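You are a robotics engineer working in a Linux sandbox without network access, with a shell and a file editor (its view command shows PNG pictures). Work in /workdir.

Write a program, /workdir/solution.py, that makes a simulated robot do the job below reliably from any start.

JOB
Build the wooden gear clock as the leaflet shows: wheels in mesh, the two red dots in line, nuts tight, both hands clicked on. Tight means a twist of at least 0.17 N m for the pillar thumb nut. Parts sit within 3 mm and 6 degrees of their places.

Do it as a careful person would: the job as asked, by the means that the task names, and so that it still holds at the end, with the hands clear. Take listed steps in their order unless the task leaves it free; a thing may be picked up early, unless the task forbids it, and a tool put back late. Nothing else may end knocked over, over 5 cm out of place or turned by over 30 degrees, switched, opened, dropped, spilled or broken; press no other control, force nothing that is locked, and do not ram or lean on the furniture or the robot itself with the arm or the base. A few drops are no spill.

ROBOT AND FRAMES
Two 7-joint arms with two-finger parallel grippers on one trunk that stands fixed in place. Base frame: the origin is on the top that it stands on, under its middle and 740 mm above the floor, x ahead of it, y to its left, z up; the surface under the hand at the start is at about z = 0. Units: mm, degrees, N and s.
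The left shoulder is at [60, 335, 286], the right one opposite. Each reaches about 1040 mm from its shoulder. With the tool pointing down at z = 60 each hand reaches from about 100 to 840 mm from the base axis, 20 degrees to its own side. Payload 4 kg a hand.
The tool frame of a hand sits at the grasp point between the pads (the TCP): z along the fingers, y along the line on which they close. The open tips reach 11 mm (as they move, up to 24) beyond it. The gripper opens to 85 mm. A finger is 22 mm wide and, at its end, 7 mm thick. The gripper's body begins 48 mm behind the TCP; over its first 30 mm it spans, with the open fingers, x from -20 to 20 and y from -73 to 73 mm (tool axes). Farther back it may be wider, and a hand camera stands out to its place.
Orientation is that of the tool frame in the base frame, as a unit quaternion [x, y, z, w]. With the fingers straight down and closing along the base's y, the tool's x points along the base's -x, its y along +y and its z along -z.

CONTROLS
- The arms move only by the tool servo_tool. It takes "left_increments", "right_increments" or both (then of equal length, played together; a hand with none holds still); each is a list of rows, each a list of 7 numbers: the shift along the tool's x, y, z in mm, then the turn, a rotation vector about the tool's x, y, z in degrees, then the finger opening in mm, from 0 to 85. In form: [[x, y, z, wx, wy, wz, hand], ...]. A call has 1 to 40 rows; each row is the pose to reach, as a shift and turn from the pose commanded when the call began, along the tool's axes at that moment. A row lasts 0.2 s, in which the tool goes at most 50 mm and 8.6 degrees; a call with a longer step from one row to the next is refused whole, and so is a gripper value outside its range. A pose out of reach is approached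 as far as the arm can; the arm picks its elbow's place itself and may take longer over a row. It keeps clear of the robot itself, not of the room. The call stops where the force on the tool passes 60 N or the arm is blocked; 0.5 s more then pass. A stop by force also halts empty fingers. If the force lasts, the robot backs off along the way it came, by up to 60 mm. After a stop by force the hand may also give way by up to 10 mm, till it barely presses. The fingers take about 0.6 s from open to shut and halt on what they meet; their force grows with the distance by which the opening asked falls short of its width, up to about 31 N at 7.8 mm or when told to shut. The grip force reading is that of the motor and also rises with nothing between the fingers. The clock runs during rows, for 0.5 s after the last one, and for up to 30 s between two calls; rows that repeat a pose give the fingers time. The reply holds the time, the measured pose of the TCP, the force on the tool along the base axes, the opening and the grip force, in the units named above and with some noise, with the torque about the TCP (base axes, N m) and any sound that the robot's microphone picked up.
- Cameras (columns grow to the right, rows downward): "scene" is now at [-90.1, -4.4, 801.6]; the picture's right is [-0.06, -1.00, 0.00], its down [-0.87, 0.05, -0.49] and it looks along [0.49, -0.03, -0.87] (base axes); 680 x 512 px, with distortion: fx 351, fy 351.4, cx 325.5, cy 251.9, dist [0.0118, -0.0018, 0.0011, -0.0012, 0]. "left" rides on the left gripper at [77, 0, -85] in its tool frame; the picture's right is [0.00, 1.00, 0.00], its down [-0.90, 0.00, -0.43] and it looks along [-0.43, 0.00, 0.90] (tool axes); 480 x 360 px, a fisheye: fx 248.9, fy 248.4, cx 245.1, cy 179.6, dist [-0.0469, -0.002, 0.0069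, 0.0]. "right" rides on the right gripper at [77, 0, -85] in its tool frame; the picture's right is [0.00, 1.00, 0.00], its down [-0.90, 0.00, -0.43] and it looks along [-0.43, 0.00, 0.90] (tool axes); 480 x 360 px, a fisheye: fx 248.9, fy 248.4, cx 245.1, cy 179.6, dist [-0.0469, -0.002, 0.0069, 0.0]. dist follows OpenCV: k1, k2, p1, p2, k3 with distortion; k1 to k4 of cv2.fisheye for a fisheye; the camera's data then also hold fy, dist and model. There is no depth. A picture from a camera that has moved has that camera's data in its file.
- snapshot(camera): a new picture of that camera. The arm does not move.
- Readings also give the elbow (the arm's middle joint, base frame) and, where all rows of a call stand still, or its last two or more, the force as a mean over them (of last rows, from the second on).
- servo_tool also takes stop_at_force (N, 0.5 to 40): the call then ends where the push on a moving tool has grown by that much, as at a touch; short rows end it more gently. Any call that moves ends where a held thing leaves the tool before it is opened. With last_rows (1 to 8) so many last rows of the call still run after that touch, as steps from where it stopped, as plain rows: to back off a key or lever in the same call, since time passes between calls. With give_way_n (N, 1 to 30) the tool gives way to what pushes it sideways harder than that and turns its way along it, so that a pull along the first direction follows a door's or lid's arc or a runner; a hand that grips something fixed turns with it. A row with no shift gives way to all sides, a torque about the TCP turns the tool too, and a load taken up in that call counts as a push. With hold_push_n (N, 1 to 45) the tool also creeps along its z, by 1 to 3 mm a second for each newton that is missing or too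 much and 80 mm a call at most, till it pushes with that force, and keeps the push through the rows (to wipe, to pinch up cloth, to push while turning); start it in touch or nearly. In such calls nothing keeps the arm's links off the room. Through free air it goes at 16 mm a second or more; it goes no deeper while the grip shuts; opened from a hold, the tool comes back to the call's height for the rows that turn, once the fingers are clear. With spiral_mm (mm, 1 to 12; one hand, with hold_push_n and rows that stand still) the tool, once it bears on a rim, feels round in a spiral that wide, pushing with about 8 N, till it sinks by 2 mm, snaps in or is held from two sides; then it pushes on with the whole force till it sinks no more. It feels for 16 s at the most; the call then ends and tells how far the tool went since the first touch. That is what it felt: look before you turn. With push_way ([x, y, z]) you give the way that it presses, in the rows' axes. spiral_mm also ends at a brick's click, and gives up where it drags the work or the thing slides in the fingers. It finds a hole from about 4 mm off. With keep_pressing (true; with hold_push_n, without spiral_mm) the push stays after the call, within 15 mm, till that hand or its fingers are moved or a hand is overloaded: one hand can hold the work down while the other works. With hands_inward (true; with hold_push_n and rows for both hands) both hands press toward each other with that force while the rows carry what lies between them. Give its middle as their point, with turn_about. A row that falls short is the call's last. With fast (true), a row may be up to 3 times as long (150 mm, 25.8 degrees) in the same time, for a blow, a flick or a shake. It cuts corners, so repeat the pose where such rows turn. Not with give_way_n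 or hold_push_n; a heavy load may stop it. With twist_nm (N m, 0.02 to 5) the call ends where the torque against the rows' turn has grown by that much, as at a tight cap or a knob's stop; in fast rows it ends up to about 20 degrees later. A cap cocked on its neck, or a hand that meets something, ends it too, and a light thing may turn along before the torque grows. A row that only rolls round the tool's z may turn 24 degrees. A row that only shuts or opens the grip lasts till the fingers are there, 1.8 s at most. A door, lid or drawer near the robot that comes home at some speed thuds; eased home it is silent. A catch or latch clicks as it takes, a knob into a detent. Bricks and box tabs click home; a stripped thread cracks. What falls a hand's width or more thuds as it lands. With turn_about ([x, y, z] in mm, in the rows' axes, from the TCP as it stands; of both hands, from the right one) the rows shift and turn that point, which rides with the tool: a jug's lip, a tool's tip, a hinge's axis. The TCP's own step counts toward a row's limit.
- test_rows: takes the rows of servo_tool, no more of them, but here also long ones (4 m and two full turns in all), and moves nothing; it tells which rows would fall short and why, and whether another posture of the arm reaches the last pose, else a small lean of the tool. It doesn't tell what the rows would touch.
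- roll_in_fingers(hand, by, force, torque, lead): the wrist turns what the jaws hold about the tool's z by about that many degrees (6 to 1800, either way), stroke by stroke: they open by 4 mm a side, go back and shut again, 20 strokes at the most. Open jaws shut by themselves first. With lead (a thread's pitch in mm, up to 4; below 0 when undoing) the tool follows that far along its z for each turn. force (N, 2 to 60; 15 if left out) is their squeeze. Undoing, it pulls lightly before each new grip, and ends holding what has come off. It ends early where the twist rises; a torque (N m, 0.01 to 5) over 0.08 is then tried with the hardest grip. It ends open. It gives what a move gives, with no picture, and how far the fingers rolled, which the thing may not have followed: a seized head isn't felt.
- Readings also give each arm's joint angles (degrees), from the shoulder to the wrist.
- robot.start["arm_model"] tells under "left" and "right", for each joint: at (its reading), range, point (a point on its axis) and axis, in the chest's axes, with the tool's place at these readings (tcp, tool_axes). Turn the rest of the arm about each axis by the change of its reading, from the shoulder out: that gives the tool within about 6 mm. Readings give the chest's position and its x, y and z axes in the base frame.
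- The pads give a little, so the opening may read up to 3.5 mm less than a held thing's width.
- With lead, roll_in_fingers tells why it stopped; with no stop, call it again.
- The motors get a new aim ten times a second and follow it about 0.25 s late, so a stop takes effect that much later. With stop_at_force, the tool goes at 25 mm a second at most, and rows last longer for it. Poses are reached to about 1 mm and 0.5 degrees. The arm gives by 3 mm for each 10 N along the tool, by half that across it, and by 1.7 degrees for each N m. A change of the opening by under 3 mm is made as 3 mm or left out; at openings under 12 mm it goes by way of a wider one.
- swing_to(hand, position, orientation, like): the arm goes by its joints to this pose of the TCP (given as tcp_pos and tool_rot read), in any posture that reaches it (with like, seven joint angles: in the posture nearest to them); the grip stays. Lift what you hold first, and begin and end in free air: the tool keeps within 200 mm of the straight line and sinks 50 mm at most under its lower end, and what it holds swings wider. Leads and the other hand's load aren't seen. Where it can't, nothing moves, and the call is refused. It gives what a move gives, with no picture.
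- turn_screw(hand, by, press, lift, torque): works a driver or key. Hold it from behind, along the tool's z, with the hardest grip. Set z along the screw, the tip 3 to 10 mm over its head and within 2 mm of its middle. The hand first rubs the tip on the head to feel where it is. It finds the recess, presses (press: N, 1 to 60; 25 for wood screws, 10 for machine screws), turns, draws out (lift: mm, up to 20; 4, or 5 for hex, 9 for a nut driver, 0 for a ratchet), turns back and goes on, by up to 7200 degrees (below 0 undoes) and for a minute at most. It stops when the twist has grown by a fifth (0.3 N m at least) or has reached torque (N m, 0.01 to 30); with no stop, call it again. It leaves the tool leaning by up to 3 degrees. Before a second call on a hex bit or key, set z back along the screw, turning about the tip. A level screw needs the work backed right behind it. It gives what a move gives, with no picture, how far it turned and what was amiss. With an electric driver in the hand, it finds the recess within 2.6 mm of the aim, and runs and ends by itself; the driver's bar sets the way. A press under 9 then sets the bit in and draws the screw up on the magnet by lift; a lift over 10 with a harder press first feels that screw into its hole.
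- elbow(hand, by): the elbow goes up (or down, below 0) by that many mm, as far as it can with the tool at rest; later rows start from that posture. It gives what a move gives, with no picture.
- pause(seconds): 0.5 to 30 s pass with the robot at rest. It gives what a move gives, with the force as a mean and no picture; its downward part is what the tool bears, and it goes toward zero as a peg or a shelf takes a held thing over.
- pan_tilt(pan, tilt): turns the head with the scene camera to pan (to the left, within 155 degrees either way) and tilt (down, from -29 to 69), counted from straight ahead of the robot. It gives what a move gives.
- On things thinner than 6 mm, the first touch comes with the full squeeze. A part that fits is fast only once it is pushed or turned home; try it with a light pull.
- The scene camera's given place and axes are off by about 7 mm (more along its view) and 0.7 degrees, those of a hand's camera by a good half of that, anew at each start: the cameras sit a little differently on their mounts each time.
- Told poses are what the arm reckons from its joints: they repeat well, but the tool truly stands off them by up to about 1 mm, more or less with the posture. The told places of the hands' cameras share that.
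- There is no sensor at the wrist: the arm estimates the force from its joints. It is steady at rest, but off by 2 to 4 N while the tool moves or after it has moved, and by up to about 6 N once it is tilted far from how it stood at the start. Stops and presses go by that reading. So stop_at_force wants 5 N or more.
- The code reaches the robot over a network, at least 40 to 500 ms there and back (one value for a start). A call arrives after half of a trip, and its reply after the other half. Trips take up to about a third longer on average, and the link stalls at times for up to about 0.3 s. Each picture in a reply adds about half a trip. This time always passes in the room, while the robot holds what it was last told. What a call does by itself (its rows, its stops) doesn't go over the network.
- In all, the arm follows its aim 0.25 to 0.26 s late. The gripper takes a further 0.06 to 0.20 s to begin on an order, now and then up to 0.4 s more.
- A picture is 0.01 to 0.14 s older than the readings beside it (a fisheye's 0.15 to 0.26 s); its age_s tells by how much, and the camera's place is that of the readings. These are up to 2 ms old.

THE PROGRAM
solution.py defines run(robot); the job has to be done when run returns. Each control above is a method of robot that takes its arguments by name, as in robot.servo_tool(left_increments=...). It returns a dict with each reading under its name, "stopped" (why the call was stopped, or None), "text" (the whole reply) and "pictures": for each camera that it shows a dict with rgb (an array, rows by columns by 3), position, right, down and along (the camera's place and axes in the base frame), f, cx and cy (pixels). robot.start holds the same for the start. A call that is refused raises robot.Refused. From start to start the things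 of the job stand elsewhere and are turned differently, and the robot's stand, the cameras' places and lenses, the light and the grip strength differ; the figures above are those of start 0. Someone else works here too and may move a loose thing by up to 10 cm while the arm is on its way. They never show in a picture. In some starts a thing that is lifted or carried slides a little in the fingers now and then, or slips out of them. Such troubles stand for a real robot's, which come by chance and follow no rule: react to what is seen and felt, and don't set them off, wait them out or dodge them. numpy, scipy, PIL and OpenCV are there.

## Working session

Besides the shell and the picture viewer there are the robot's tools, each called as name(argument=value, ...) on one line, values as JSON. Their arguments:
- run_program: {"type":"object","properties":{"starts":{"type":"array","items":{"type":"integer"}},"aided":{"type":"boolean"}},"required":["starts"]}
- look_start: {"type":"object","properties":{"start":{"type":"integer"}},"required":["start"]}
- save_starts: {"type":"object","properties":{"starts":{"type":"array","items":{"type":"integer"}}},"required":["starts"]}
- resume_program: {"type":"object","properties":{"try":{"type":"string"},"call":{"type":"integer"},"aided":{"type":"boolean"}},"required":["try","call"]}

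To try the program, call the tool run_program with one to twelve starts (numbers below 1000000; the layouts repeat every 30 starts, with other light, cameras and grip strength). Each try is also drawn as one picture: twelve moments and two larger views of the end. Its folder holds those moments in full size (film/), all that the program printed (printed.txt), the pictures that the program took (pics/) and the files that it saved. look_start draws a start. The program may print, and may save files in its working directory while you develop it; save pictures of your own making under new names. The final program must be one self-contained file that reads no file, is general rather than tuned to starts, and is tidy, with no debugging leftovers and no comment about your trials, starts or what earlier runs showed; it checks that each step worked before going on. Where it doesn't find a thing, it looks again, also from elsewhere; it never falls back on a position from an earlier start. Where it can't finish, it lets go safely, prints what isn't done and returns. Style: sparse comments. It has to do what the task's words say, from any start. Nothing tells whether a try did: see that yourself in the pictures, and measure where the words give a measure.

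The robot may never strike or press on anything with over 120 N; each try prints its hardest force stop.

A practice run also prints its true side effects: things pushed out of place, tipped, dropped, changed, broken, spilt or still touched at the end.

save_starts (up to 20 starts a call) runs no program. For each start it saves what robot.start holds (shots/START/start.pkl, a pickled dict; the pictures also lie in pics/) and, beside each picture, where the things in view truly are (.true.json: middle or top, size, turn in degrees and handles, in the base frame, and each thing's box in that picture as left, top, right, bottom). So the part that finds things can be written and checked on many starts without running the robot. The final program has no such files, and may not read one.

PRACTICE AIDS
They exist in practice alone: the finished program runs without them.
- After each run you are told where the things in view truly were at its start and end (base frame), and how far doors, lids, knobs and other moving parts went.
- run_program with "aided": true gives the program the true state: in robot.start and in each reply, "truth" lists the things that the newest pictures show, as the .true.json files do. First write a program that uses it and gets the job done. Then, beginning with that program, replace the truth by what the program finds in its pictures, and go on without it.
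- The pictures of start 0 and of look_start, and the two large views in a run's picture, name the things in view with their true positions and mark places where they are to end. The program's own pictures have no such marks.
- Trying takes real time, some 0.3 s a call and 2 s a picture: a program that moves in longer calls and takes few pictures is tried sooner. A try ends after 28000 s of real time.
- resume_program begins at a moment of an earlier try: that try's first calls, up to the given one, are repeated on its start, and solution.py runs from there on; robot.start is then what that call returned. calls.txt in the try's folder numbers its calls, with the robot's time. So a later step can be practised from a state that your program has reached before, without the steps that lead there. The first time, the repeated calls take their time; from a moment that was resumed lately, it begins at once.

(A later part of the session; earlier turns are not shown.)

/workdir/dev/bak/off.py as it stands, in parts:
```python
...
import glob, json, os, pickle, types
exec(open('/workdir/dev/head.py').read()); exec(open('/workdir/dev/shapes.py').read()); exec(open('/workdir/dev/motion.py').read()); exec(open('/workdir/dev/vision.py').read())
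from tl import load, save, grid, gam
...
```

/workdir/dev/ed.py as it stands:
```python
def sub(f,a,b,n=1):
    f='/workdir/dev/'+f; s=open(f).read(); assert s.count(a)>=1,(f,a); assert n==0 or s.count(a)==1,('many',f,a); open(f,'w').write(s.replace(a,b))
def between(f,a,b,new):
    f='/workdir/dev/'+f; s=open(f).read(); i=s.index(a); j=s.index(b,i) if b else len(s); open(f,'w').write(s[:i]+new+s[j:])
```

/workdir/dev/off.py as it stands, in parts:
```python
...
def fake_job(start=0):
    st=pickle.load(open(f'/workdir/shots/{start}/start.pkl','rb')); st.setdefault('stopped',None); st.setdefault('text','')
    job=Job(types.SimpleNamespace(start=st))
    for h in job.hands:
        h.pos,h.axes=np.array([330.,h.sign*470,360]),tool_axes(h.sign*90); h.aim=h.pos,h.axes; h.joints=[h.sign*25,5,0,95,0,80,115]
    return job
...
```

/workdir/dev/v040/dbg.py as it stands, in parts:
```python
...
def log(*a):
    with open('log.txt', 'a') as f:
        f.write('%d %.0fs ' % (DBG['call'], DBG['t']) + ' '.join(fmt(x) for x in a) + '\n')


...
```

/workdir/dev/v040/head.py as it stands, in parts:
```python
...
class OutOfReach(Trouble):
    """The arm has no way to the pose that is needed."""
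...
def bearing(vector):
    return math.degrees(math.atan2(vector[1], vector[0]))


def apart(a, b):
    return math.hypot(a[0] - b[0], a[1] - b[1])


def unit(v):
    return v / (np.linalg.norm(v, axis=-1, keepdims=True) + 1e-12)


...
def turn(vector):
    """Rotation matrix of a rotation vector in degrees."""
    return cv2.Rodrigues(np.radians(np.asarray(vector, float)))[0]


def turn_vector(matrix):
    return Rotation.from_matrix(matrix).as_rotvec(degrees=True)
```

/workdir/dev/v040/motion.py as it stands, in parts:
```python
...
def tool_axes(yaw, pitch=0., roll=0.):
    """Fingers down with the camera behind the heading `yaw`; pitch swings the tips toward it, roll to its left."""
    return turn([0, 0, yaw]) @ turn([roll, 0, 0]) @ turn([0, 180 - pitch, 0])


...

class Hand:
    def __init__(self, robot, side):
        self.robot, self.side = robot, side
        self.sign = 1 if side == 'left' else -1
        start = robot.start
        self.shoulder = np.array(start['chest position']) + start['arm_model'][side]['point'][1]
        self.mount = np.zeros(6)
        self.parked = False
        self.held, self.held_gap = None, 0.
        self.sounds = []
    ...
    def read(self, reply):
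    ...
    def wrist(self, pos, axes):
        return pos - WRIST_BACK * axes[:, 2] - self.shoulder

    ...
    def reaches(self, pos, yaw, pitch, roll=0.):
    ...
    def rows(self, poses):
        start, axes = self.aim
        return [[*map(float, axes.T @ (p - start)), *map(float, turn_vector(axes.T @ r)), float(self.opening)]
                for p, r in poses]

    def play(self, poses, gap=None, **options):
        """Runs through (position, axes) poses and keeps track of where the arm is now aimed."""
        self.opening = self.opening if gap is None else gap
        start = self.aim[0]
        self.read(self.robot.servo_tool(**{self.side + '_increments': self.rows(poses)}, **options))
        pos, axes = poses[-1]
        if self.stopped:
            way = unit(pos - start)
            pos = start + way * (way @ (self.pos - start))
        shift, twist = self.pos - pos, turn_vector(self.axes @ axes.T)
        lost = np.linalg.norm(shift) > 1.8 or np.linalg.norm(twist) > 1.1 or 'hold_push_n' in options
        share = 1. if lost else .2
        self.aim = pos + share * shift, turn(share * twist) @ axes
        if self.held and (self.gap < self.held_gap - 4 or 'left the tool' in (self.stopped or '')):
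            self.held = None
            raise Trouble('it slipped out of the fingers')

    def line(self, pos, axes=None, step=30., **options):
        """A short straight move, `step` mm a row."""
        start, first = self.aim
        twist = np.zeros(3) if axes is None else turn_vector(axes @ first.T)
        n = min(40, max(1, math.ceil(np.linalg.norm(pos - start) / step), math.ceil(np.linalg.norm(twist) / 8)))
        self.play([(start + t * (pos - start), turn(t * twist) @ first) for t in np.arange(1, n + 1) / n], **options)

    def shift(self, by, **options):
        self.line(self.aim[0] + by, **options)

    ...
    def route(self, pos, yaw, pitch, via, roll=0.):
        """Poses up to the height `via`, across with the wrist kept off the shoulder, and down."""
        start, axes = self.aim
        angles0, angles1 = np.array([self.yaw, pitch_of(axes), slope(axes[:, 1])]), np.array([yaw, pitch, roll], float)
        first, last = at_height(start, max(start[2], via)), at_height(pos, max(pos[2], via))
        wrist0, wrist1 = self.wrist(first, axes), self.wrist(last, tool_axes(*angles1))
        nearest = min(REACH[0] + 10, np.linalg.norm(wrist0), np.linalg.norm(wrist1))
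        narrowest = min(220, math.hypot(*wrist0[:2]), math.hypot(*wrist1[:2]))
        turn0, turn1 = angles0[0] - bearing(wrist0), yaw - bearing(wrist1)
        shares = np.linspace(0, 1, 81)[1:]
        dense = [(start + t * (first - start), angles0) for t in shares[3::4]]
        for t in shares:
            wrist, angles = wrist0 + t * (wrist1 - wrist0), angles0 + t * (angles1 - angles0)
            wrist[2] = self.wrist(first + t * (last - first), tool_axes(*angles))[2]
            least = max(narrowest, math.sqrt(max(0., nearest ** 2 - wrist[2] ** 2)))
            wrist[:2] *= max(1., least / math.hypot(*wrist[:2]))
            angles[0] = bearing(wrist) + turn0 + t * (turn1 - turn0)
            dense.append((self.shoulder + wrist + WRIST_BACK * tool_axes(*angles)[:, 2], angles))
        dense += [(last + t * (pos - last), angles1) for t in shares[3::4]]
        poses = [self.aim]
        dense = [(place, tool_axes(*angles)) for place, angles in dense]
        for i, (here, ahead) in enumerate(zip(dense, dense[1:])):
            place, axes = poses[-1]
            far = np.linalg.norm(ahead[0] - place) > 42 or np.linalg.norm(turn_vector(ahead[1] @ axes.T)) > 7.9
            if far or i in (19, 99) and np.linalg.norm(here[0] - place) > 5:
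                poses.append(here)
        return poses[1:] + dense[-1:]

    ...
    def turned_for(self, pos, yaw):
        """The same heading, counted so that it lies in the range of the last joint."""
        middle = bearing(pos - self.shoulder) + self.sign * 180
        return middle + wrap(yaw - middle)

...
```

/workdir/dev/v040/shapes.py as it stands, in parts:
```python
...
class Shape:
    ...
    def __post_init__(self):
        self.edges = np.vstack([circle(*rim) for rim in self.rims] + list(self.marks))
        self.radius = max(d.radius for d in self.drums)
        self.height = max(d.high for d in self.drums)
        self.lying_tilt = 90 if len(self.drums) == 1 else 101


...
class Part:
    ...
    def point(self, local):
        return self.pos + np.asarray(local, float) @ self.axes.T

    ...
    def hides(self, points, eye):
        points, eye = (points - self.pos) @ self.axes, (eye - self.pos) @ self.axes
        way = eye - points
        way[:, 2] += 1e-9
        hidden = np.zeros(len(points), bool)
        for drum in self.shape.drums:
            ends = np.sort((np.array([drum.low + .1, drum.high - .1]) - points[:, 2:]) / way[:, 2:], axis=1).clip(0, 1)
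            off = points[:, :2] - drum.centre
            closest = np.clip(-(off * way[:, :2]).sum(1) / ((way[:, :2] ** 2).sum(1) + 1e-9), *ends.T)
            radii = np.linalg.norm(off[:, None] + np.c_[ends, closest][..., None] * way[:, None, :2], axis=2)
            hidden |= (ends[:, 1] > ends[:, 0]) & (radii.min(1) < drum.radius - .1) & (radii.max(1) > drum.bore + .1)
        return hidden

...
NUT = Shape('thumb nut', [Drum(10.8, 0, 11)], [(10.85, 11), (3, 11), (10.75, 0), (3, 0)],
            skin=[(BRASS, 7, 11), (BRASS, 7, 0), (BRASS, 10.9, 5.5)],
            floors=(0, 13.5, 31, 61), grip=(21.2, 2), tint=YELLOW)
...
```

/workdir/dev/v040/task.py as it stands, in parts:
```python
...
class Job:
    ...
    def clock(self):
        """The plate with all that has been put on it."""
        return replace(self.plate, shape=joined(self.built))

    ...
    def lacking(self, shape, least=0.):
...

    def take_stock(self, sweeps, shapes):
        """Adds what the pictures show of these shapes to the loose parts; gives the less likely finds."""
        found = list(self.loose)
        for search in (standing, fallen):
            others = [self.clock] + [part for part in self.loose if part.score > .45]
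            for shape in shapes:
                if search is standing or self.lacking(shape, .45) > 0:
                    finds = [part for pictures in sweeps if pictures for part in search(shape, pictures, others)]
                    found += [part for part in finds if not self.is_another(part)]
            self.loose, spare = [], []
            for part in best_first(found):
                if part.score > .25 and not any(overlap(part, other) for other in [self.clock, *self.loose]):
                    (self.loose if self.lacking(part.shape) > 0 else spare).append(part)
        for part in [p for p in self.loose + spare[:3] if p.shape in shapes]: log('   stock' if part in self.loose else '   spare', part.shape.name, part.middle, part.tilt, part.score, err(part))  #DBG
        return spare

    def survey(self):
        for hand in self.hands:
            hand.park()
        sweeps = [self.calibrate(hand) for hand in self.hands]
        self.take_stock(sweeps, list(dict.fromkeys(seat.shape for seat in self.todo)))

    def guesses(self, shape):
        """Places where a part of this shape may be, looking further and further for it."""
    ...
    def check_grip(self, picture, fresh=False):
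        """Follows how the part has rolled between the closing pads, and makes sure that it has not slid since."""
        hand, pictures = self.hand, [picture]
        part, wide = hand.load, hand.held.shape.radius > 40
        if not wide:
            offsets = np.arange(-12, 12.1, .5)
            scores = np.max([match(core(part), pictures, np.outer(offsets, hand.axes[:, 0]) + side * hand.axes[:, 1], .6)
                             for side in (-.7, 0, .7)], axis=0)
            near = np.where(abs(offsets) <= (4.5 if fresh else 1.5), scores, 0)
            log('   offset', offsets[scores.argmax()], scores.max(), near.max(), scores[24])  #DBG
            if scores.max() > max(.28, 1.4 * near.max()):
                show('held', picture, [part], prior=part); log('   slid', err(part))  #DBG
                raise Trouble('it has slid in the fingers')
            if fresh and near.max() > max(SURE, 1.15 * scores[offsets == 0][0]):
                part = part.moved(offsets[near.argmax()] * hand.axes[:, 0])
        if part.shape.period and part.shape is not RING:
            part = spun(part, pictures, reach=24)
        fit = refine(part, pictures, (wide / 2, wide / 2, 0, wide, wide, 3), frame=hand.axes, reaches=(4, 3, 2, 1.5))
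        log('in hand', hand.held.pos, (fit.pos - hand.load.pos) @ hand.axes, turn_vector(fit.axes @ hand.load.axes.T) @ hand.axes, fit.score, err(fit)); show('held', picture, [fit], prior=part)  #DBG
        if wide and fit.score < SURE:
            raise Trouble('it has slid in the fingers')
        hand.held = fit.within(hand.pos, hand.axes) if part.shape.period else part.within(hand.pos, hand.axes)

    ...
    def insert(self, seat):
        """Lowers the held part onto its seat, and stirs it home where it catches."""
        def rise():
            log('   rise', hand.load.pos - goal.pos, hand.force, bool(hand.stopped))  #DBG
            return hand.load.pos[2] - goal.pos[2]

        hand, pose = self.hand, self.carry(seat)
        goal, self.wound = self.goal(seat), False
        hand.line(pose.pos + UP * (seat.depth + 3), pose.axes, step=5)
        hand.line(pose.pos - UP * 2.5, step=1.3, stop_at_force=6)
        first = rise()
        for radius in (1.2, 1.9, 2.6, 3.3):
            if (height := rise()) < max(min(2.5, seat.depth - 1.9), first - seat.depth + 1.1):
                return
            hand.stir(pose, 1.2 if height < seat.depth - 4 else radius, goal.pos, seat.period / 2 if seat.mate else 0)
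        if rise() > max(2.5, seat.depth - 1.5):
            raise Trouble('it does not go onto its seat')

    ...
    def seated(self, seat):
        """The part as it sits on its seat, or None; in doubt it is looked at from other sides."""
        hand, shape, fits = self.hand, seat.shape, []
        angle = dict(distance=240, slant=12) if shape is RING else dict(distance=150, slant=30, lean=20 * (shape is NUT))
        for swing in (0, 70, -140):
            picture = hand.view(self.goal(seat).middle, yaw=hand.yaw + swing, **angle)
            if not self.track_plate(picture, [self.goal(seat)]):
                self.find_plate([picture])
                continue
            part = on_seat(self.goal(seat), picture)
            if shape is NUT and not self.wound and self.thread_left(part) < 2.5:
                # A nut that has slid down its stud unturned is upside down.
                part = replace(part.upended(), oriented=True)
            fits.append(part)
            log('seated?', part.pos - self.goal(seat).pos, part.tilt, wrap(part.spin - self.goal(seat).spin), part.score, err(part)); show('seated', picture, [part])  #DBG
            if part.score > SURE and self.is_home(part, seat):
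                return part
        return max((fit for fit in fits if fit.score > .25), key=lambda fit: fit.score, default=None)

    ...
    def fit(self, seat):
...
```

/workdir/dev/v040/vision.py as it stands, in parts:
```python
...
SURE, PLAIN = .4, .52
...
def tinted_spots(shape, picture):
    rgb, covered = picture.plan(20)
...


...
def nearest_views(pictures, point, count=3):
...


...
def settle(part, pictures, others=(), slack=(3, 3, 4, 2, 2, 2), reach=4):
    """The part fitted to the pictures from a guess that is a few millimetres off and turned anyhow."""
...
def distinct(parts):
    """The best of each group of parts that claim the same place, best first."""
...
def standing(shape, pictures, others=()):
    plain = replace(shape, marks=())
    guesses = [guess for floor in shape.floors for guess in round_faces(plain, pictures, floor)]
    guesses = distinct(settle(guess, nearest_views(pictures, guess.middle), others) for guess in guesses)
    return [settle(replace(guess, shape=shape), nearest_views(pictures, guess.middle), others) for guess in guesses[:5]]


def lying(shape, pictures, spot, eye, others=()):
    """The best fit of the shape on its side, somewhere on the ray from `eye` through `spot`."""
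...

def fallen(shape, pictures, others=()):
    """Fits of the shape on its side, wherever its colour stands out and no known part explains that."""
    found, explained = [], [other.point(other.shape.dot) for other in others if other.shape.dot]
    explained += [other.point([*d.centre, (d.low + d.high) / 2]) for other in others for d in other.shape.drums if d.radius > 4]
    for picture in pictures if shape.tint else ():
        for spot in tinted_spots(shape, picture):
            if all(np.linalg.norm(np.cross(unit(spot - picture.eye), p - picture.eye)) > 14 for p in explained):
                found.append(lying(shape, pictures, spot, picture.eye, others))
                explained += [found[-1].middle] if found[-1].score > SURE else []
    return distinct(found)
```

```bash
cd /workdir/runs; awk '$1>=418 && $1<=510' 040_start134/log.txt | cut -c1-170; grep "== step 0" 031*/log.txt | head -4; grep "== step 0" 02[89]*/log.txt | head -3
```

```text
423 642s hover [-0.74 0.01 -3.18] 0.76 
425 647s closed 20.5 [0.36 -0.03 0.12] [-0.20 0.10 -1.60] J [-3 34 -9 141 17 30 -7]
427 648s    offset -0.50 0.70 0.70 0.69
427 648s in hand [11.2 0.00 26.1] [-0.00 -0.04 0.00] [0.00 0.00 -1.04] 0.62 
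431 654s    ! servo_tool heard: thud | stopped in row 9 (right hand): the held thing left the tool; the commanded pose is now the measured one
431 654s    oops it slipped out of the fingers
433 656s TROUBLE thumb nut it slipped out of the fingers
437 659s    plate [-0.22 0.48 0.00] 0.29 0.76 
437 659s seated? [0.00 0.01 7.19] 180.0 -0.00 -0.01 
441 664s    plate [-0.29 0.03 0.00] -0.17 0.71 
441 664s seated? [0.01 0.00 1.32] 0.00 0.00 0.04 
445 672s    plate [0.25 -0.51 0.00] 0.60 0.75 
445 672s seated? [-0.25 -0.19 3.49] 0.00 -0.00 0.03 
453 681s inspected right thumb nut [198.3 -265.3 17.7] 0.00 -0.03 0.77 [0.77] 
454 681s grip right 43.1 [198.3 -265.2 45.9] -285.0 -24.0 0.00 21.2 to seat
457 686s hover [-0.29 -0.26 -0.01] 0.69 
459 690s closed 20.9 [-0.23 -0.11 0.23] [1.60 -0.40 -0.60] J [66 34 25 143 -2 26 -145]
461 692s    offset -0.50 0.72 0.72 0.71
461 692s in hand [-11.7 0.00 25.9] [0.00 0.08 -0.00] [-0.00 -0.00 -1.92] 0.64 
467 699s    offset 0.50 0.65 0.65 0.63
467 699s in hand [-11.7 0.00 25.9] [0.00 0.03 0.00] [-0.00 0.00 -0.86] 0.51 
467 699s    plate [-0.32 0.18 0.00] -0.44 0.76 
467 699s    near [-0.33 0.26 0.00] 0.28
471 705s    offset 0.00 0.70 0.70 0.70
471 705s in hand [-11.7 -0.00 25.9] [0.00 -0.04 -0.00] [0.00 -0.00 0.89] 0.59 
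471 705s    plate [-0.13 0.02 0.00] 0.36 0.78 
473 709s    rise [0.25 -0.19 2.89] [1.40 1.20 0.10] True
473 709s    rise [0.25 -0.19 2.89] [1.40 1.20 0.10] True
474 713s    rise [0.24 -0.08 2.89] [2.10 -0.10 7.20] False
475 718s    rise [0.15 -0.19 2.79] [2.60 0.00 7.10] False
476 722s    rise [0.13 -0.23 2.69] [2.10 -0.10 7.50] False
477 726s    rise [-0.25 0.23 2.59] [2.00 -0.40 7.80] False
477 726s    oops it does not go onto its seat
482 730s    plate [2.67 -3.14 0.00] 0.13 0.03 
482 730s plate? [[[278.8 79.2 12.6] -122.1 0.25] [[239.8 113.2 0.39] -116.9 0.17]]
495 767s plate? [[[324.7 67.4 -0.58] 26.3 0.77] [[350.0 75.2 -1.25] -28.6 0.15]]
500 800s    plate [0.28 -0.11 0.00] -0.32 0.75 
503 808s set down [-0.10 0.32 -1.91] [1.60 1.90 1.60] True -90.0 -24.1
505 811s TROUBLE thumb nut it does not go onto its seat
509 815s    plate [-0.14 -0.39 0.00] -0.25 0.73 
509 815s seated? [-0.01 0.01 -2.02] 0.00 -0.00 -0.00 
031_start45/log.txt:78 91s == step 0 cannon pinion real 1061
031_start55/log.txt:79 138s == step 0 cannon pinion real 964
031_start64/log.txt:78 108s == step 0 cannon pinion real 1041
031_start68/log.txt:78 131s == step 0 cannon pinion real 936
```

```bash
cd /workdir/runs; awk '$1>=1030 && $1<=1126' 040_start134/log.txt | grep -v offset | cut -c1-150 | head -42; echo; awk '$1>=790 && $1<=887' 040_start142/log.txt | grep -v offset | cut -c1-150 | head -42; echo;  awk '$1>=262 && $1<=300' 040_start127/log.txt | grep -v offset | cut -c1-150
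```

```text
1031 2106s closed 21.1 [0.61 -0.24 0.48] [1.30 -0.20 -0.30] J [-3 27 3 139 -5 14 11]
1033 2108s in hand [-0.51 0.00 24.9] [3.50 -0.00 -0.00] [0.00 -0.00 -0.24] 0.42 
1039 2116s in hand [2.99 -0.00 24.9] [0.00 0.00 -0.00] [0.00 0.00 0.41] 0.41 
1039 2116s    plate [-0.11 -0.28 0.00] -0.07 0.70 
1039 2116s    near [0.05 -0.12 0.00] 0.53
1043 2122s in hand [2.99 0.00 24.9] [0.00 -0.00 0.00] [-0.00 -0.00 -0.16] 0.40 
1043 2122s    plate [0.25 0.26 0.00] 0.05 0.75 
1045 2126s    rise [0.22 0.52 7.00] [0.90 -0.90 -1.60] True
1045 2126s    rise [0.22 0.52 7.00] [0.90 -0.90 -1.60] True
1046 2130s    rise [0.49 0.89 6.98] [0.60 -2.20 5.60] False
1047 2135s    rise [0.54 0.45 7.00] [1.00 -0.20 5.40] False
1048 2139s    rise [-0.08 0.29 7.09] [1.40 2.00 5.50] False
1049 2143s    rise [0.26 0.05 7.09] [1.00 0.80 7.10] False
1049 2143s    oops it does not go onto its seat
1055 2153s    plate [-0.25 0.35 0.00] -0.00 0.72 
1058 2161s set down [-0.03 -0.49 2.20] [2.40 -2.10 0.70] True -76.7 0.23
1060 2164s TROUBLE long hand it does not go onto its seat
1064 2167s    plate [0.00 0.39 0.00] 0.04 0.74 
1064 2167s seated? [-0.28 -0.23 -9.02] 0.00 -31.7 0.07 
1068 2173s    plate [0.05 -0.21 0.00] 0.08 0.72 
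1068 2173s seated? [0.14 -0.25 -3.15] 0.00 -15.8 0.15 
1072 2181s    plate [0.26 -0.15 0.00] -0.12 0.73 
1072 2181s seated? [-0.11 -0.23 -8.71] 0.00 -17.0 0.10 
1082 2196s inspected left long hand [419.0 93.8 61.5] 0.00 104.0 0.66 [0.66] 
1083 2196s grip left 19.9 [419.0 93.8 85.9] 284.0 0.00 0.00 22.5 to seat
1091 2210s hover [-0.37 0.10 0.72] 0.59 
1093 2215s closed 21.1 [-0.07 0.02 -0.04] [0.10 1.70 1.60] J [64 39 46 109 -38 48 -102]
1095 2216s in hand [-0.07 0.00 24.4] [1.00 -0.00 -0.00] [-0.00 0.00 0.36] 0.44 
1101 2227s in hand [0.93 -0.00 24.4] [0.00 -0.00 -0.00] [-0.00 0.00 0.61] 0.40 
1101 2227s    plate [0.02 -0.59 0.00] -0.13 0.70 
1101 2227s    near [-0.26 0.01 0.00] 0.50
1105 2232s in hand [0.93 -0.00 24.4] [-0.00 0.00 -0.00] [0.00 -0.00 -0.01] 0.45 
1105 2232s    plate [0.12 0.14 0.00] 0.07 0.75 
1107 2238s    rise [0.91 -0.64 1.05] [-0.80 1.00 2.30] True
1107 2238s    rise [0.91 -0.64 1.05] [-0.80 1.00 2.30] True
1113 2244s    plate [0.30 0.20 0.00] 0.02 0.75 
1113 2244s seated? [0.26 -0.04 2.05] 0.00 0.35 0.49 
1118 2248s    plate [0.02 -0.02 0.00] 0.05 0.73 
1121 2256s pressed 14 [0.73 -0.57 -1.65] [0.50 1.50 2.40] True []
1123 2261s    ! servo_tool heard: snap
1123 2261s pressed 24 [0.53 -0.97 -2.85] [1.80 1.00 3.90] True [heard: snap]
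1126 2264s DONE long hand

792 1434s hover [0.40 -0.66 -1.64] 0.53 
794 1438s closed 21.1 [-0.12 0.36 0.64] [0.50 0.00 -0.20] J [8 29 3 131 -4 20 -1]
796 1439s in hand [0.12 0.00 25.1] [2.50 -0.00 -0.00] [-0.00 0.00 0.78] 0.48 
802 1446s in hand [2.62 -0.00 25.1] [0.00 -0.00 -0.00] [-0.00 -0.00 0.36] 0.44 
802 1446s    plate [-0.31 0.51 0.00] 0.01 0.63 
802 1446s    near [0.47 0.61 0.00] 0.50
806 1450s in hand [2.62 -0.00 25.1] [0.00 -0.00 0.00] [-0.00 -0.00 0.61] 0.40 
806 1450s    plate [-0.56 -0.76 0.00] -0.24 0.71 
808 1454s    rise [-0.23 -0.27 6.21] [-0.70 1.10 0.00] True
808 1454s    rise [-0.23 -0.27 6.21] [-0.70 1.10 0.00] True
809 1458s    rise [0.08 0.34 5.50] [-2.20 1.20 7.40] False
810 1463s    rise [0.13 0.21 5.30] [-2.60 0.90 4.90] False
811 1467s    rise [0.13 -0.09 4.70] [-2.00 1.20 7.40] False
812 1471s    rise [0.19 -0.24 4.41] [-1.40 -0.20 6.90] False
812 1471s    oops it does not go onto its seat
818 1479s    plate [-0.05 -0.41 0.00] -0.27 0.68 
821 1486s set down [-0.11 0.08 1.70] [1.50 0.60 1.40] True -83.5 -0.00
823 1488s TROUBLE long hand it does not go onto its seat
827 1491s    plate [-0.04 -0.41 0.00] 0.24 0.71 
827 1491s seated? [0.39 0.12 -3.32] 0.00 9.94 0.07 
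831 1496s    plate [0.20 0.05 0.00] -0.05 0.73 
831 1496s seated? [0.10 0.17 -2.19] 0.00 -11.7 0.11 
835 1503s    plate [0.03 0.02 0.00] -0.03 0.70 
835 1503s seated? [-0.30 0.02 -5.52] 0.00 -11.4 0.10 
843 1509s inspected right long hand [427.0 -5.34 56.0] 0.00 97.2 0.68 [0.68] 
844 1509s grip right 11.4 [427.0 -5.34 80.5] -82.8 0.00 0.00 22.5 to seat
851 1517s hover [-0.22 0.05 5.10] 0.57 
853 1521s closed 21.1 [0.15 -0.01 -0.07] [-0.70 1.60 -1.40] J [33 40 -14 95 12 47 46]
855 1522s in hand [0.03 0.00 24.4] [-0.00 -0.00 0.00] [-0.00 -0.00 -0.10] 0.45 
862 1532s in hand [0.03 -0.00 24.4] [-0.00 0.00 -0.00] [-0.00 -0.00 0.77] 0.42 
862 1532s    plate [-0.56 0.03 0.00] 0.11 0.64 
862 1532s    near [0.55 0.43 0.00] 0.51
866 1536s in hand [0.03 0.00 24.4] [0.00 -0.00 -0.00] [-0.00 -0.00 -0.43] 0.42 
866 1536s    plate [-0.41 -0.41 0.00] -0.23 0.72 
868 1541s    rise [-0.08 -0.17 -0.68] [-0.80 0.20 4.80] False
868 1541s    rise [-0.08 -0.17 -0.68] [-0.80 0.20 4.80] False
874 1546s    plate [-0.60 -0.47 0.00] -0.20 0.72 
874 1546s seated? [-0.12 -0.14 1.41] 0.00 1.46 0.46 
879 1553s    plate [0.39 0.16 0.00] -0.00 0.66 
882 1560s pressed 14 [0.52 0.68 -1.06] [-0.60 0.80 1.20] True []
884 1564s    ! servo_tool heard: snap
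884 1564s pressed 24 [0.92 0.38 -2.56] [-2.70 -2.50 19.6] False [heard: snap]

262 421s hover [0.40 0.52 -0.05] 0.74 
264 426s closed 18.0 [0.32 -0.21 -0.21] [0.10 1.10 1.80] J [24 26 2 143 -2 19 3]
266 427s in hand [4.32 0.00 31.7] [-0.00 0.04 -0.00] [-0.00 -0.00 1.36] 0.61 
272 434s in hand [4.32 0.00 31.7] [-0.00 0.03 0.00] [0.00 -0.00 0.94] 0.57 
272 434s    plate [-0.54 0.48 0.00] -0.24 0.68 
272 434s    near [-0.22 0.17 0.00] 0.49
276 439s in hand [4.32 0.00 31.7] [-0.00 0.07 -0.00] [0.00 -0.00 2.42] 0.60 
276 439s    plate [0.28 -0.09 0.00] 0.29 0.65 
278 448s    rise [0.27 -0.23 -0.10] [-0.30 0.60 7.80] False
278 448s    rise [0.27 -0.23 -0.10] [-0.30 0.60 7.80] False
284 455s    plate [0.11 -0.45 0.00] 0.21 0.75 
284 455s seated? [0.13 -0.10 3.16] 0.00 -0.00 0.40 
288 461s    plate [0.14 0.02 0.00] -0.16 0.68 
288 461s seated? [0.11 0.01 1.82] 0.00 -0.00 0.33 
292 468s    plate [0.09 -0.01 0.00] 0.32 0.66 
292 468s seated? [-0.16 -0.24 -0.84] 0.00 -0.00 0.34 
292 468s TROUBLE ring pillar it has not gone home
296 472s    plate [-0.02 0.04 0.00] -0.03 0.66 
296 472s seated? [-0.11 -0.22 -0.86] 0.00 -0.00 0.36 
300 477s    plate [0.16 0.20 0.00] -0.15 0.74 
300 477s seated? [0.09 -0.06 2.53] 0.00 -0.00 0.40 
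300 477s DONE ring pillar
300 477s == step 5 ring pillar real 2429
```

```bash
cd /workdir/dev; cat > t41.py <<'E'
import glob,re,numpy as np,collections
S=collections.defaultdict(list)
for d in sorted(glob.glob('/workdir/runs/0[23]*')):
    try: L=open(d+'/log.txt').read().splitlines()
    except: continue
    shape=None; yaw=None
    for i,l in enumerate(L):
        w=l.split()
        if len(w)>3 and w[2]=='==': shape=' '.join(w[5:7])
        if len(w)>3 and w[2]=='grip': yaw=float(l.split(']')[1].split()[0]); pitch=float(l.split(']')[1].split()[1])
        if len(w)>3 and w[2]=='closed':
            n=[x for x in L[i+1:i+3] if 'in hand' in x and 'ERR' in x]; o=[x for x in L[i+1:i+3] if 'offset' in x]
            if n and o:
                v=[[float(a) for a in g.split()] for g in re.findall(r'\[(.*?)\]',n[0])]
                corr=v[1][0]; e=np.array(v[3]); x=-np.array([np.cos(np.radians(yaw)),np.sin(np.radians(yaw)),0])
                S[shape].append((corr,round(e@x,1),v[0][0],pitch,d[-14:],o[0].split('offset')[1]))
for s,v in S.items():
    c=[x for x in v if abs(x[0])>=1]
    print(s,len(v),'corrected',len(c),'uncorrected err sd %.2f'%np.std([x[1] for x in v if abs(x[0])<1]))
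    for x in c[-9:]: print('    ',x)
E
python3 t41.py | cut -c1-130; grep -h -A1 closed ../runs/040_start1{34,42}/log.txt | grep offset | tail -4
```

```text
thumb nut 80 corrected 4 uncorrected err sd 0.84
     (-1.5, np.float64(0.0), -11.1, -24.0, 'ns/030_start53', ' -1.50 0.73 0.73 0.60')
     (-1.0, np.float64(-1.6), -2.34, 24.0, 'ns/031_start45', ' -1.00 0.71 0.71 0.60')
     (-1.0, np.float64(-1.6), 12.6, 40.0, 'ns/031_start73', ' -1.00 0.61 0.61 0.46')
     (1.5, np.float64(0.7), -7.75, -16.0, 'ns/031_start91', ' 1.50 0.71 0.71 0.52')
short hand 29 corrected 3 uncorrected err sd 0.74
     (1.0, np.float64(2.6), -0.13, 0.0, 'ns/030_start55', ' 1.00 0.47 0.47 0.40')
     (1.0, np.float64(3.3), 0.26, 0.0, 'ns/030_start55', ' 1.00 0.46 0.46 0.38')
     (1.0, np.float64(0.9), 0.46, 0.0, 'ns/030_start63', ' 1.00 0.41 0.41 0.35')
long hand 19 corrected 0 uncorrected err sd 1.16
cannon pinion 35 corrected 9 uncorrected err sd 0.76
     (-1.0, np.float64(0.5), -0.32, 0.0, 'ns/030_start38', ' -1.00 0.49 0.49 0.40')
     (-2.0, np.float64(0.0), 1.03, 0.0, 'ns/030_start43', ' -2.00 0.45 0.45 0.31')
     (-2.0, np.float64(-0.2), 0.42, 0.0, 'ns/030_start47', ' -2.00 0.44 0.44 0.29')
     (-1.5, np.float64(-1.6), -0.06, 0.0, 'ns/030_start48', ' -1.50 0.50 0.50 0.38')
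     (-1.5, np.float64(-0.5), -0.02, 0.0, 'ns/030_start53', ' -1.50 0.54 0.54 0.35')
     (-1.5, np.float64(-1.1), 0.53, 0.0, 'ns/031_start45', ' -1.50 0.45 0.45 0.34')
     (-1.5, np.float64(-0.5), -0.44, 0.0, 'ns/031_start70', ' -1.50 0.50 0.50 0.36')
     (2.0, np.float64(0.3), 0.2, 0.0, 'ns/031_start77', ' 2.00 0.42 0.42 0.28')
     (1.0, np.float64(-0.8), 0.48, 0.0, 'ns/031_start91', ' 1.00 0.52 0.52 0.44')
arbor pin 38 corrected 0 uncorrected err sd 1.03
ring pillar 89 corrected 18 uncorrected err sd 0.83
     (-2.5, np.float64(-0.1), -13.6, -24.0, 'ns/031_start68', ' -2.50 0.44 0.44 0.08')
     (1.0, np.float64(0.9), -8.04, -16.0, 'ns/031_start68', ' 1.00 0.47 0.47 0.41')
     (-1.5, np.float64(-0.2), -9.91, -16.0, 'ns/031_start70', ' -1.50 0.51 0.51 0.24')
     (1.0, np.float64(0.3), 14.0, 24.0, 'ns/031_start78', ' 1.00 0.61 0.61 0.51')
     (-1.0, np.float64(0.2), -0.07, 0.0, 'ns/031_start93', ' -1.00 0.44 0.44 0.36')
     (-1.5, np.float64(-1.2), 0.02, 0.0, 'ns/031_start93', ' -1.50 0.58 0.58 0.45')
     (-2.5, np.float64(-1.9), 0.21, 0.0, 'ns/031_start93', ' -2.50 0.45 0.45 0.04')
     (2.5, np.float64(0.6), 0.31, 0.0, 'ns/036_start68', ' 2.50 0.54 0.54 0.19')
     (1.0, np.float64(0.1), 13.1, -35.0, 'ns/038_start68', ' 1.00 0.56 0.56 0.48')
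656 1125s    offset 0.00 0.74 0.74 0.74
757 1395s    offset 2.50 0.38 0.38 0.35
796 1439s    offset 2.50 0.44 0.44 0.35
855 1522s    offset -0.50 0.41 0.41 0.39
```

```bash
cd /workdir/dev; cat > e10.py <<'E'
from ed import *
sub('shapes.py','''        self.height = max(d.high for d in self.drums)
''','''        self.height = max(d.high for d in self.drums)
        self.bulk = math.hypot(max(d.radius + math.hypot(*d.centre) for d in self.drums), self.height)
''')
sub('shapes.py','''        hidden = np.zeros(len(points), bool)
        for drum in self.shape.drums:
''','''        hidden = np.zeros(len(points), bool)
        if np.all((points * points).sum(1) - (points * unit(way)).sum(1) ** 2 > self.shape.bulk ** 2):
            return hidden
        for drum in self.shape.drums:
''')
between('vision.py','def fallen(shape',None,'''def fallen(shape, pictures, others=()):
    """Fits of the shape on its side, wherever its colour stands out and no known part explains that."""
    found, tried, explained = [], [], [other.point(other.shape.dot) for other in others if other.shape.dot]
    explained += [other.point([*d.centre, (d.low + d.high) / 2]) for other in others for d in other.shape.drums if d.radius > 4]
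    for picture in pictures if shape.tint else ():
        for spot in tinted_spots(shape, picture):
            known = any(np.linalg.norm(np.cross(unit(spot - picture.eye), p - picture.eye)) < 14 for p in explained)
            if not known and sum(apart(spot, p) < 14 for p in tried) < 2:
                found.append(lying(shape, pictures, spot, picture.eye, others))
                tried.append(spot)
                explained += [found[-1].middle] if found[-1].score > SURE else []
    return distinct(found)
''')
sub('motion.py','''class Hand:
''','''def steps(start, end, length):
    """The rows of a straight move between two (position, axes) poses, at most `length` mm each."""
    shift, twist = end[0] - start[0], turn_vector(end[1] @ start[1].T)
    n = min(40, max(1, math.ceil(np.linalg.norm(shift) / length), math.ceil(np.linalg.norm(twist) / 8)))
    return [(start[0] + t * shift, turn(t * twist) @ start[1]) for t in np.arange(1, n + 1) / n]


class Hand:
''')
between('motion.py','''        start, first = self.aim
        twist = np.zeros(3)''','    def shift(','''        self.play(steps(self.aim, (pos, self.aim[1] if axes is None else axes), step), **options)

''')
sub('motion.py','''        return poses[1:] + dense[-1:]''','''        return [row for pair in zip(poses, poses[1:] + dense[-1:]) for row in steps(*pair, 45)]''')
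sub('motion.py','''        self.read(self.robot.servo_tool(**{self.side + '_increments': self.rows(poses)}, **options))
''','''        try:
            self.read(self.robot.servo_tool(**{self.side + '_increments': self.rows(poses)}, **options))
        except self.robot.Refused as refusal:
            raise OutOfReach(str(refusal)) from None
''')
sub('task.py','''            if fresh and near.max() >''','''            if fresh and part.shape.tint and near.max() >''')
sub('task.py','''        if rise() > max(2.5, seat.depth - 1.5):
''','''        # A nut that seems a little high may have caught on its thread, and pulling it off would lift the clock.
        if rise() > (4.5 if seat.shape is NUT else seat.depth - 1.5) and not self.clicked:
''')
sub('task.py','''        return max((fit for fit in fits if fit.score > .25), key=lambda fit: fit.score, default=None)''','''        fits = sorted((fit for fit in fits if fit.score > .25), key=lambda fit: fit.pos[2])
        return fits[len(fits) // 2] if fits else None''')
E
python3 e10.py; python3 t40.py 040_start121 2>&1 | cut -c1-150 | head -45;  python3 t40.py 040_start124 2>&1 | cut -c1-150 | head -18
```

```text
[['009_left', '014_left', '018_left', '023_left', '027_left'], ['054_right', '058_right', '063_right', '067_right', '072_right']]
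   stock chapter ring [403.3 -275.1 22.3] 0.40 0.97 
   stock thumb nut [248.0 -215.7 19.8] 2.93 0.76 
   stock ring pillar [248.1 -255.7 25.7] 1.08 0.74 
   stock ring pillar [248.4 -335.5 26.4] 1.38 0.73 
   stock ring pillar [248.1 -175.3 26.4] 0.88 0.72 
   stock thumb nut [248.2 -295.9 19.7] 3.00 0.71 
   stock minute wheel [296.8 316.5 29.0] 0.47 0.66 
   stock thumb nut [221.3 -410.1 9.28] 93.2 0.63 
   stock hour wheel [417.5 298.6 36.0] 0.23 0.63 
   stock arbor pin [247.2 248.0 28.1] 1.49 0.62 
   stock long hand [370.6 -301.2 19.1] 5.13 0.55 
   stock short hand [370.6 -248.2 21.3] 2.39 0.53 
   stock cannon pinion [393.2 194.5 27.8] 0.56 0.40 
   spare long hand [248.5 -295.9 28.4] 0.85 0.30 
   spare long hand [245.6 -178.8 3.10] 1.14 0.26 
184.0843586921692
         52188324 function calls (52136873 primitive calls) in 184.010 seconds

   Ordered by: cumulative time
   List reduced from 304 to 22 due to restriction <22>

   ncalls  tottime  percall  cumtime  percall filename:lineno(function)
        1    0.001    0.001  184.084  184.084 task:168(take_stock)
       18    0.005    0.000   92.575    5.143 vision:342(standing)
        4    0.007    0.002   91.444   22.861 vision:398(fallen)
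       75    0.090    0.001   89.960    1.199 vision:349(lying)
    49433    1.584    0.000   86.525    0.002 vision:118(trace)
    14279    3.201    0.000   80.568    0.006 vision:147(match)
    68810    6.661    0.000   76.742    0.001 vision:82(shows)
  4254548   54.623    0.000   54.623    0.000 {method 'reduce' of 'numpy.ufunc' objects}
     1494    1.198    0.001   52.915    0.035 vision:179(refine)
      534    0.014    0.000   48.954    0.092 vision:311(settle)
     4980    0.058    0.000   44.788    0.009 vision:172(slide)
       74    1.280    0.017   43.195    0.584 vision:239(round_faces)
   527340   15.043    0.000   39.102    0.000 shapes:116(hides)
   345028   21.265    0.000   37.697    0.000 vision:74(project)
203087/152140    0.092    0.000   33.731    0.000 {built-in method builtins.max}
       60    0.001    0.000   25.142    0.419 vision:297(spun)
     6440    0.090    0.000   24.824    0.004 vision:299(merit)
  1979763    0.901    0.000   20.527    0.000 {method 'sum' of 'numpy.ndarray' objects}
      390    0.975    0.002   19.728    0.051 vision:109(plan)
12609/12165    0.017    0.000   18.713    0.002 {built-in method builtins.sorted}
       22    0.001    0.000   18.697    0.850 vision:333(distinct)
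[['010_left', '015_left', '019_left', '024_left', '028_left'], ['055_right', '060_right', '064_right', '069_right', '073_right']]
   stock chapter ring [336.9 -322.2 22.0] 0.31 0.94 
   stock ring pillar [180.9 -223.9 25.3] 0.91 0.74 
   stock thumb nut [181.7 -344.0 18.6] 2.61 0.74 
   stock thumb nut [181.1 -263.9 18.9] 3.16 0.74 
   stock minute wheel [229.7 251.4 29.4] 0.19 0.74 
   stock ring pillar [182.1 -384.3 25.5] 0.13 0.73 
   stock ring pillar [181.3 -304.3 25.1] 1.55 0.71 
   stock thumb nut [179.8 -482.3 3.78] 0.15 0.70 
   stock hour wheel [351.6 252.2 36.6] 0.13 0.66 
   stock long hand [306.2 -348.2 20.4] 1.50 0.55 
   stock short hand [306.7 -296.4 18.3] 4.13 0.54 
   stock arbor pin [266.5 117.0 19.7] 100.6 0.54 
   stock cannon pinion [342.2 142.2 42.9] 0.42 0.39 
   spare long hand [182.3 -264.7 25.4] 1.67 0.31 
   spare long hand [304.6 -297.2 65.4] 1.56 0.30 
   spare short hand [573.0 -5.19 55.2] 1.69 0.26 
200.07382011413574
```

```bash
cd /workdir/dev; cat > e10.py <<'E'
from ed import *
sub('task.py','''    def take_stock(self, sweeps, shapes):''','''    def take_stock(self, sweeps, shapes, least=.45):''')
sub('task.py','''self.lacking(shape, .45) > 0:''','''self.lacking(shape, least) > 0:''')
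sub('task.py','''list(dict.fromkeys(seat.shape for seat in self.todo)))''','''list(dict.fromkeys(seat.shape for seat in self.todo)), least=.34)''')
sub('vision.py','''    return [settle(replace(guess, shape=shape), nearest_views(pictures, guess.middle), others) for guess in guesses[:5]]''','''    return [settle(replace(guess, shape=shape), nearest_views(pictures, guess.middle), others)
            for guess in guesses[:5] if guess.score > .15]''')
sub('t40.py','''job.todo))); pr''','''job.todo)),.34); pr''')
sub('t40.py','''pr=cProfile.Profile(); pr.enable(); ''','''pr=cProfile.Profile(); ''')
sub('t40.py','''; pstats.Stats(pr).sort_stats('cumtime').print_stats(22)''','')
E
python3 e10.py; (python3 t40.py 040_start121 2>&1 | cut -c1-150 | tail -17 > /tmp/a.txt &  python3 t40.py 040_start124 2>&1 | cut -c1-150 | tail -17; wait; cat /tmp/a.txt); grep -h "stock cannon\|stock arbor" ../runs/040*/log.txt | awk '$1<100{print $4,$NF}' | tr '\n' ' '
```

```text
   stock chapter ring [336.9 -322.2 22.0] 0.31 0.94 
   stock ring pillar [180.9 -223.9 25.3] 0.91 0.74 
   stock thumb nut [181.7 -344.0 18.6] 2.61 0.74 
   stock thumb nut [181.1 -263.9 18.9] 3.16 0.74 
   stock minute wheel [229.7 251.4 29.4] 0.19 0.74 
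   stock ring pillar [182.1 -384.3 25.5] 0.13 0.73 
   stock ring pillar [181.3 -304.3 25.1] 1.55 0.71 
   stock thumb nut [179.8 -482.3 3.78] 0.15 0.70 
   stock hour wheel [351.6 252.2 36.6] 0.13 0.66 
   stock long hand [306.2 -348.2 20.4] 1.50 0.55 
   stock short hand [306.7 -296.4 18.3] 4.13 0.54 
   stock arbor pin [266.5 117.0 19.7] 100.6 0.54 
   stock cannon pinion [342.2 142.2 42.9] 0.42 0.39 
   spare long hand [182.3 -264.7 25.4] 1.67 0.31 
   spare long hand [304.6 -297.2 65.4] 1.56 0.30 
   spare short hand [573.0 -5.19 55.2] 1.69 0.26 
124.74897003173828
[['009_left', '014_left', '018_left', '023_left', '027_left'], ['054_right', '058_right', '063_right', '067_right', '072_right']]
   stock chapter ring [403.3 -275.1 22.3] 0.40 0.97 
   stock thumb nut [248.0 -215.7 19.8] 2.93 0.76 
   stock ring pillar [248.1 -255.7 25.7] 1.08 0.74 
   stock ring pillar [248.4 -335.5 26.4] 1.38 0.73 
   stock ring pillar [248.1 -175.3 26.4] 0.88 0.72 
   stock thumb nut [248.2 -295.9 19.7] 3.00 0.71 
   stock minute wheel [296.8 316.5 29.0] 0.47 0.66 
   stock hour wheel [417.5 298.6 36.0] 0.23 0.63 
   stock arbor pin [247.2 248.0 28.1] 1.49 0.62 
   stock long hand [370.6 -301.2 19.1] 5.13 0.55 
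   stock short hand [370.6 -248.2 21.3] 2.39 0.53 
   stock cannon pinion [393.2 194.5 27.8] 0.56 0.40 
   stock thumb nut [219.9 -412.1 -0.33] 1.62 0.38 
   spare long hand [248.5 -295.9 28.4] 0.85 0.30 
   spare long hand [245.6 -178.8 3.10] 1.14 0.26 
86.26774954795837
arbor 0.62 cannon 0.40 arbor 0.62 cannon 0.34 arbor 0.53 cannon 0.38 arbor 0.59 cannon 0.37 arbor 0.59 cannon 0.35 arbor 0.63 cannon 0.39 arbor 0.58 cannon 0.40 arbor 0.61 cannon 0.38 arbor 0.59 cannon 0.37 arbor 0.58 cannon 0.40 arbor 0.62 cannon 0.41 arbor 0.61 cannon 0.33 
```

```bash
cd /workdir/dev; cat > e10.py <<'E'
from ed import *
sub('task.py','''    def take_stock(self, sweeps, shapes, least=.45):''','''    def take_stock(self, sweeps, shapes):''')
sub('task.py','''self.lacking(shape, least) > 0:
''','''self.lacking(shape, .45) > 0:
                    self.robot.pause(seconds=.5)  # keeps the link from falling silent during a long search
''')
sub('task.py',''', least=.34)''',''')''')
sub('t40.py','''job.todo)),.34); pr''','''job.todo))); pr''')
sub('off.py','''types.SimpleNamespace(start=st)''','''types.SimpleNamespace(start=st,pause=lambda **k:None)''')
E
python3 e10.py; sed -n '/def take_stock/,/def guesses/p' task.py | grep -v DBG; cat > t42.py <<'E'
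from off import *
import random
job=fake_job(12); random.seed(1); worst=0; t=time.time(); rows=0
for k in range(400):
    h=random.choice(job.hands)
    def rnd():
        while True:
            p=np.array([random.uniform(120,480),h.sign*random.uniform(-150,560),random.uniform(30,200)]); yaw=h.turned_for(p,random.uniform(0,360)); pitch=random.uniform(-45,45)
            if h.reaches(p,yaw,pitch): return p,yaw,pitch
    p,yaw,pitch=rnd(); h.aim=p,tool_axes(yaw,pitch); h.joints=[0,0,0,90,0,80,180-h.sign*(yaw-bearing(h.wrist(*h.aim)))]
    R=h.route(*rnd(),122); rows+=len(R)
    for a,b in zip([h.aim]+R,R): worst=max(worst,np.linalg.norm(a[0]-b[0])/50,np.linalg.norm(turn_vector(a[1]@b[1].T))/8.6)
print(worst,rows/400,(time.time()-t)/400)
E
python3 t42.py
```

```text
    def take_stock(self, sweeps, shapes):
        """Adds what the pictures show of these shapes to the loose parts; gives the less likely finds."""
        found = list(self.loose)
        for search in (standing, fallen):
            others = [self.clock] + [part for part in self.loose if part.score > .45]
            for shape in shapes:
                if search is standing or self.lacking(shape, .45) > 0:
                    self.robot.pause(seconds=.5)  # keeps the link from falling silent during a long search
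                    finds = [part for pictures in sweeps if pictures for part in search(shape, pictures, others)]
                    found += [part for part in finds if not self.is_another(part)]
            self.loose, spare = [], []
            for part in best_first(found):
                if part.score > .25 and not any(overlap(part, other) for other in [self.clock, *self.loose]):
                    (self.loose if self.lacking(part.shape) > 0 else spare).append(part)
        return spare

    def survey(self):
        for hand in self.hands:
            hand.park()
        sweeps = [self.calibrate(hand) for hand in self.hands]
        self.take_stock(sweeps, list(dict.fromkeys(seat.shape for seat in self.todo)))

    def guesses(self, shape):
0.9185917227670566 21.2475 0.01535041093826294
```

```bash
cd /workdir/dev; mkdir -p v041; cp head.py shapes.py vision.py motion.py grips.py task.py dbg.py v041/; python3 mk.py tries=10 drops=2
```

```text
2019 lines
```

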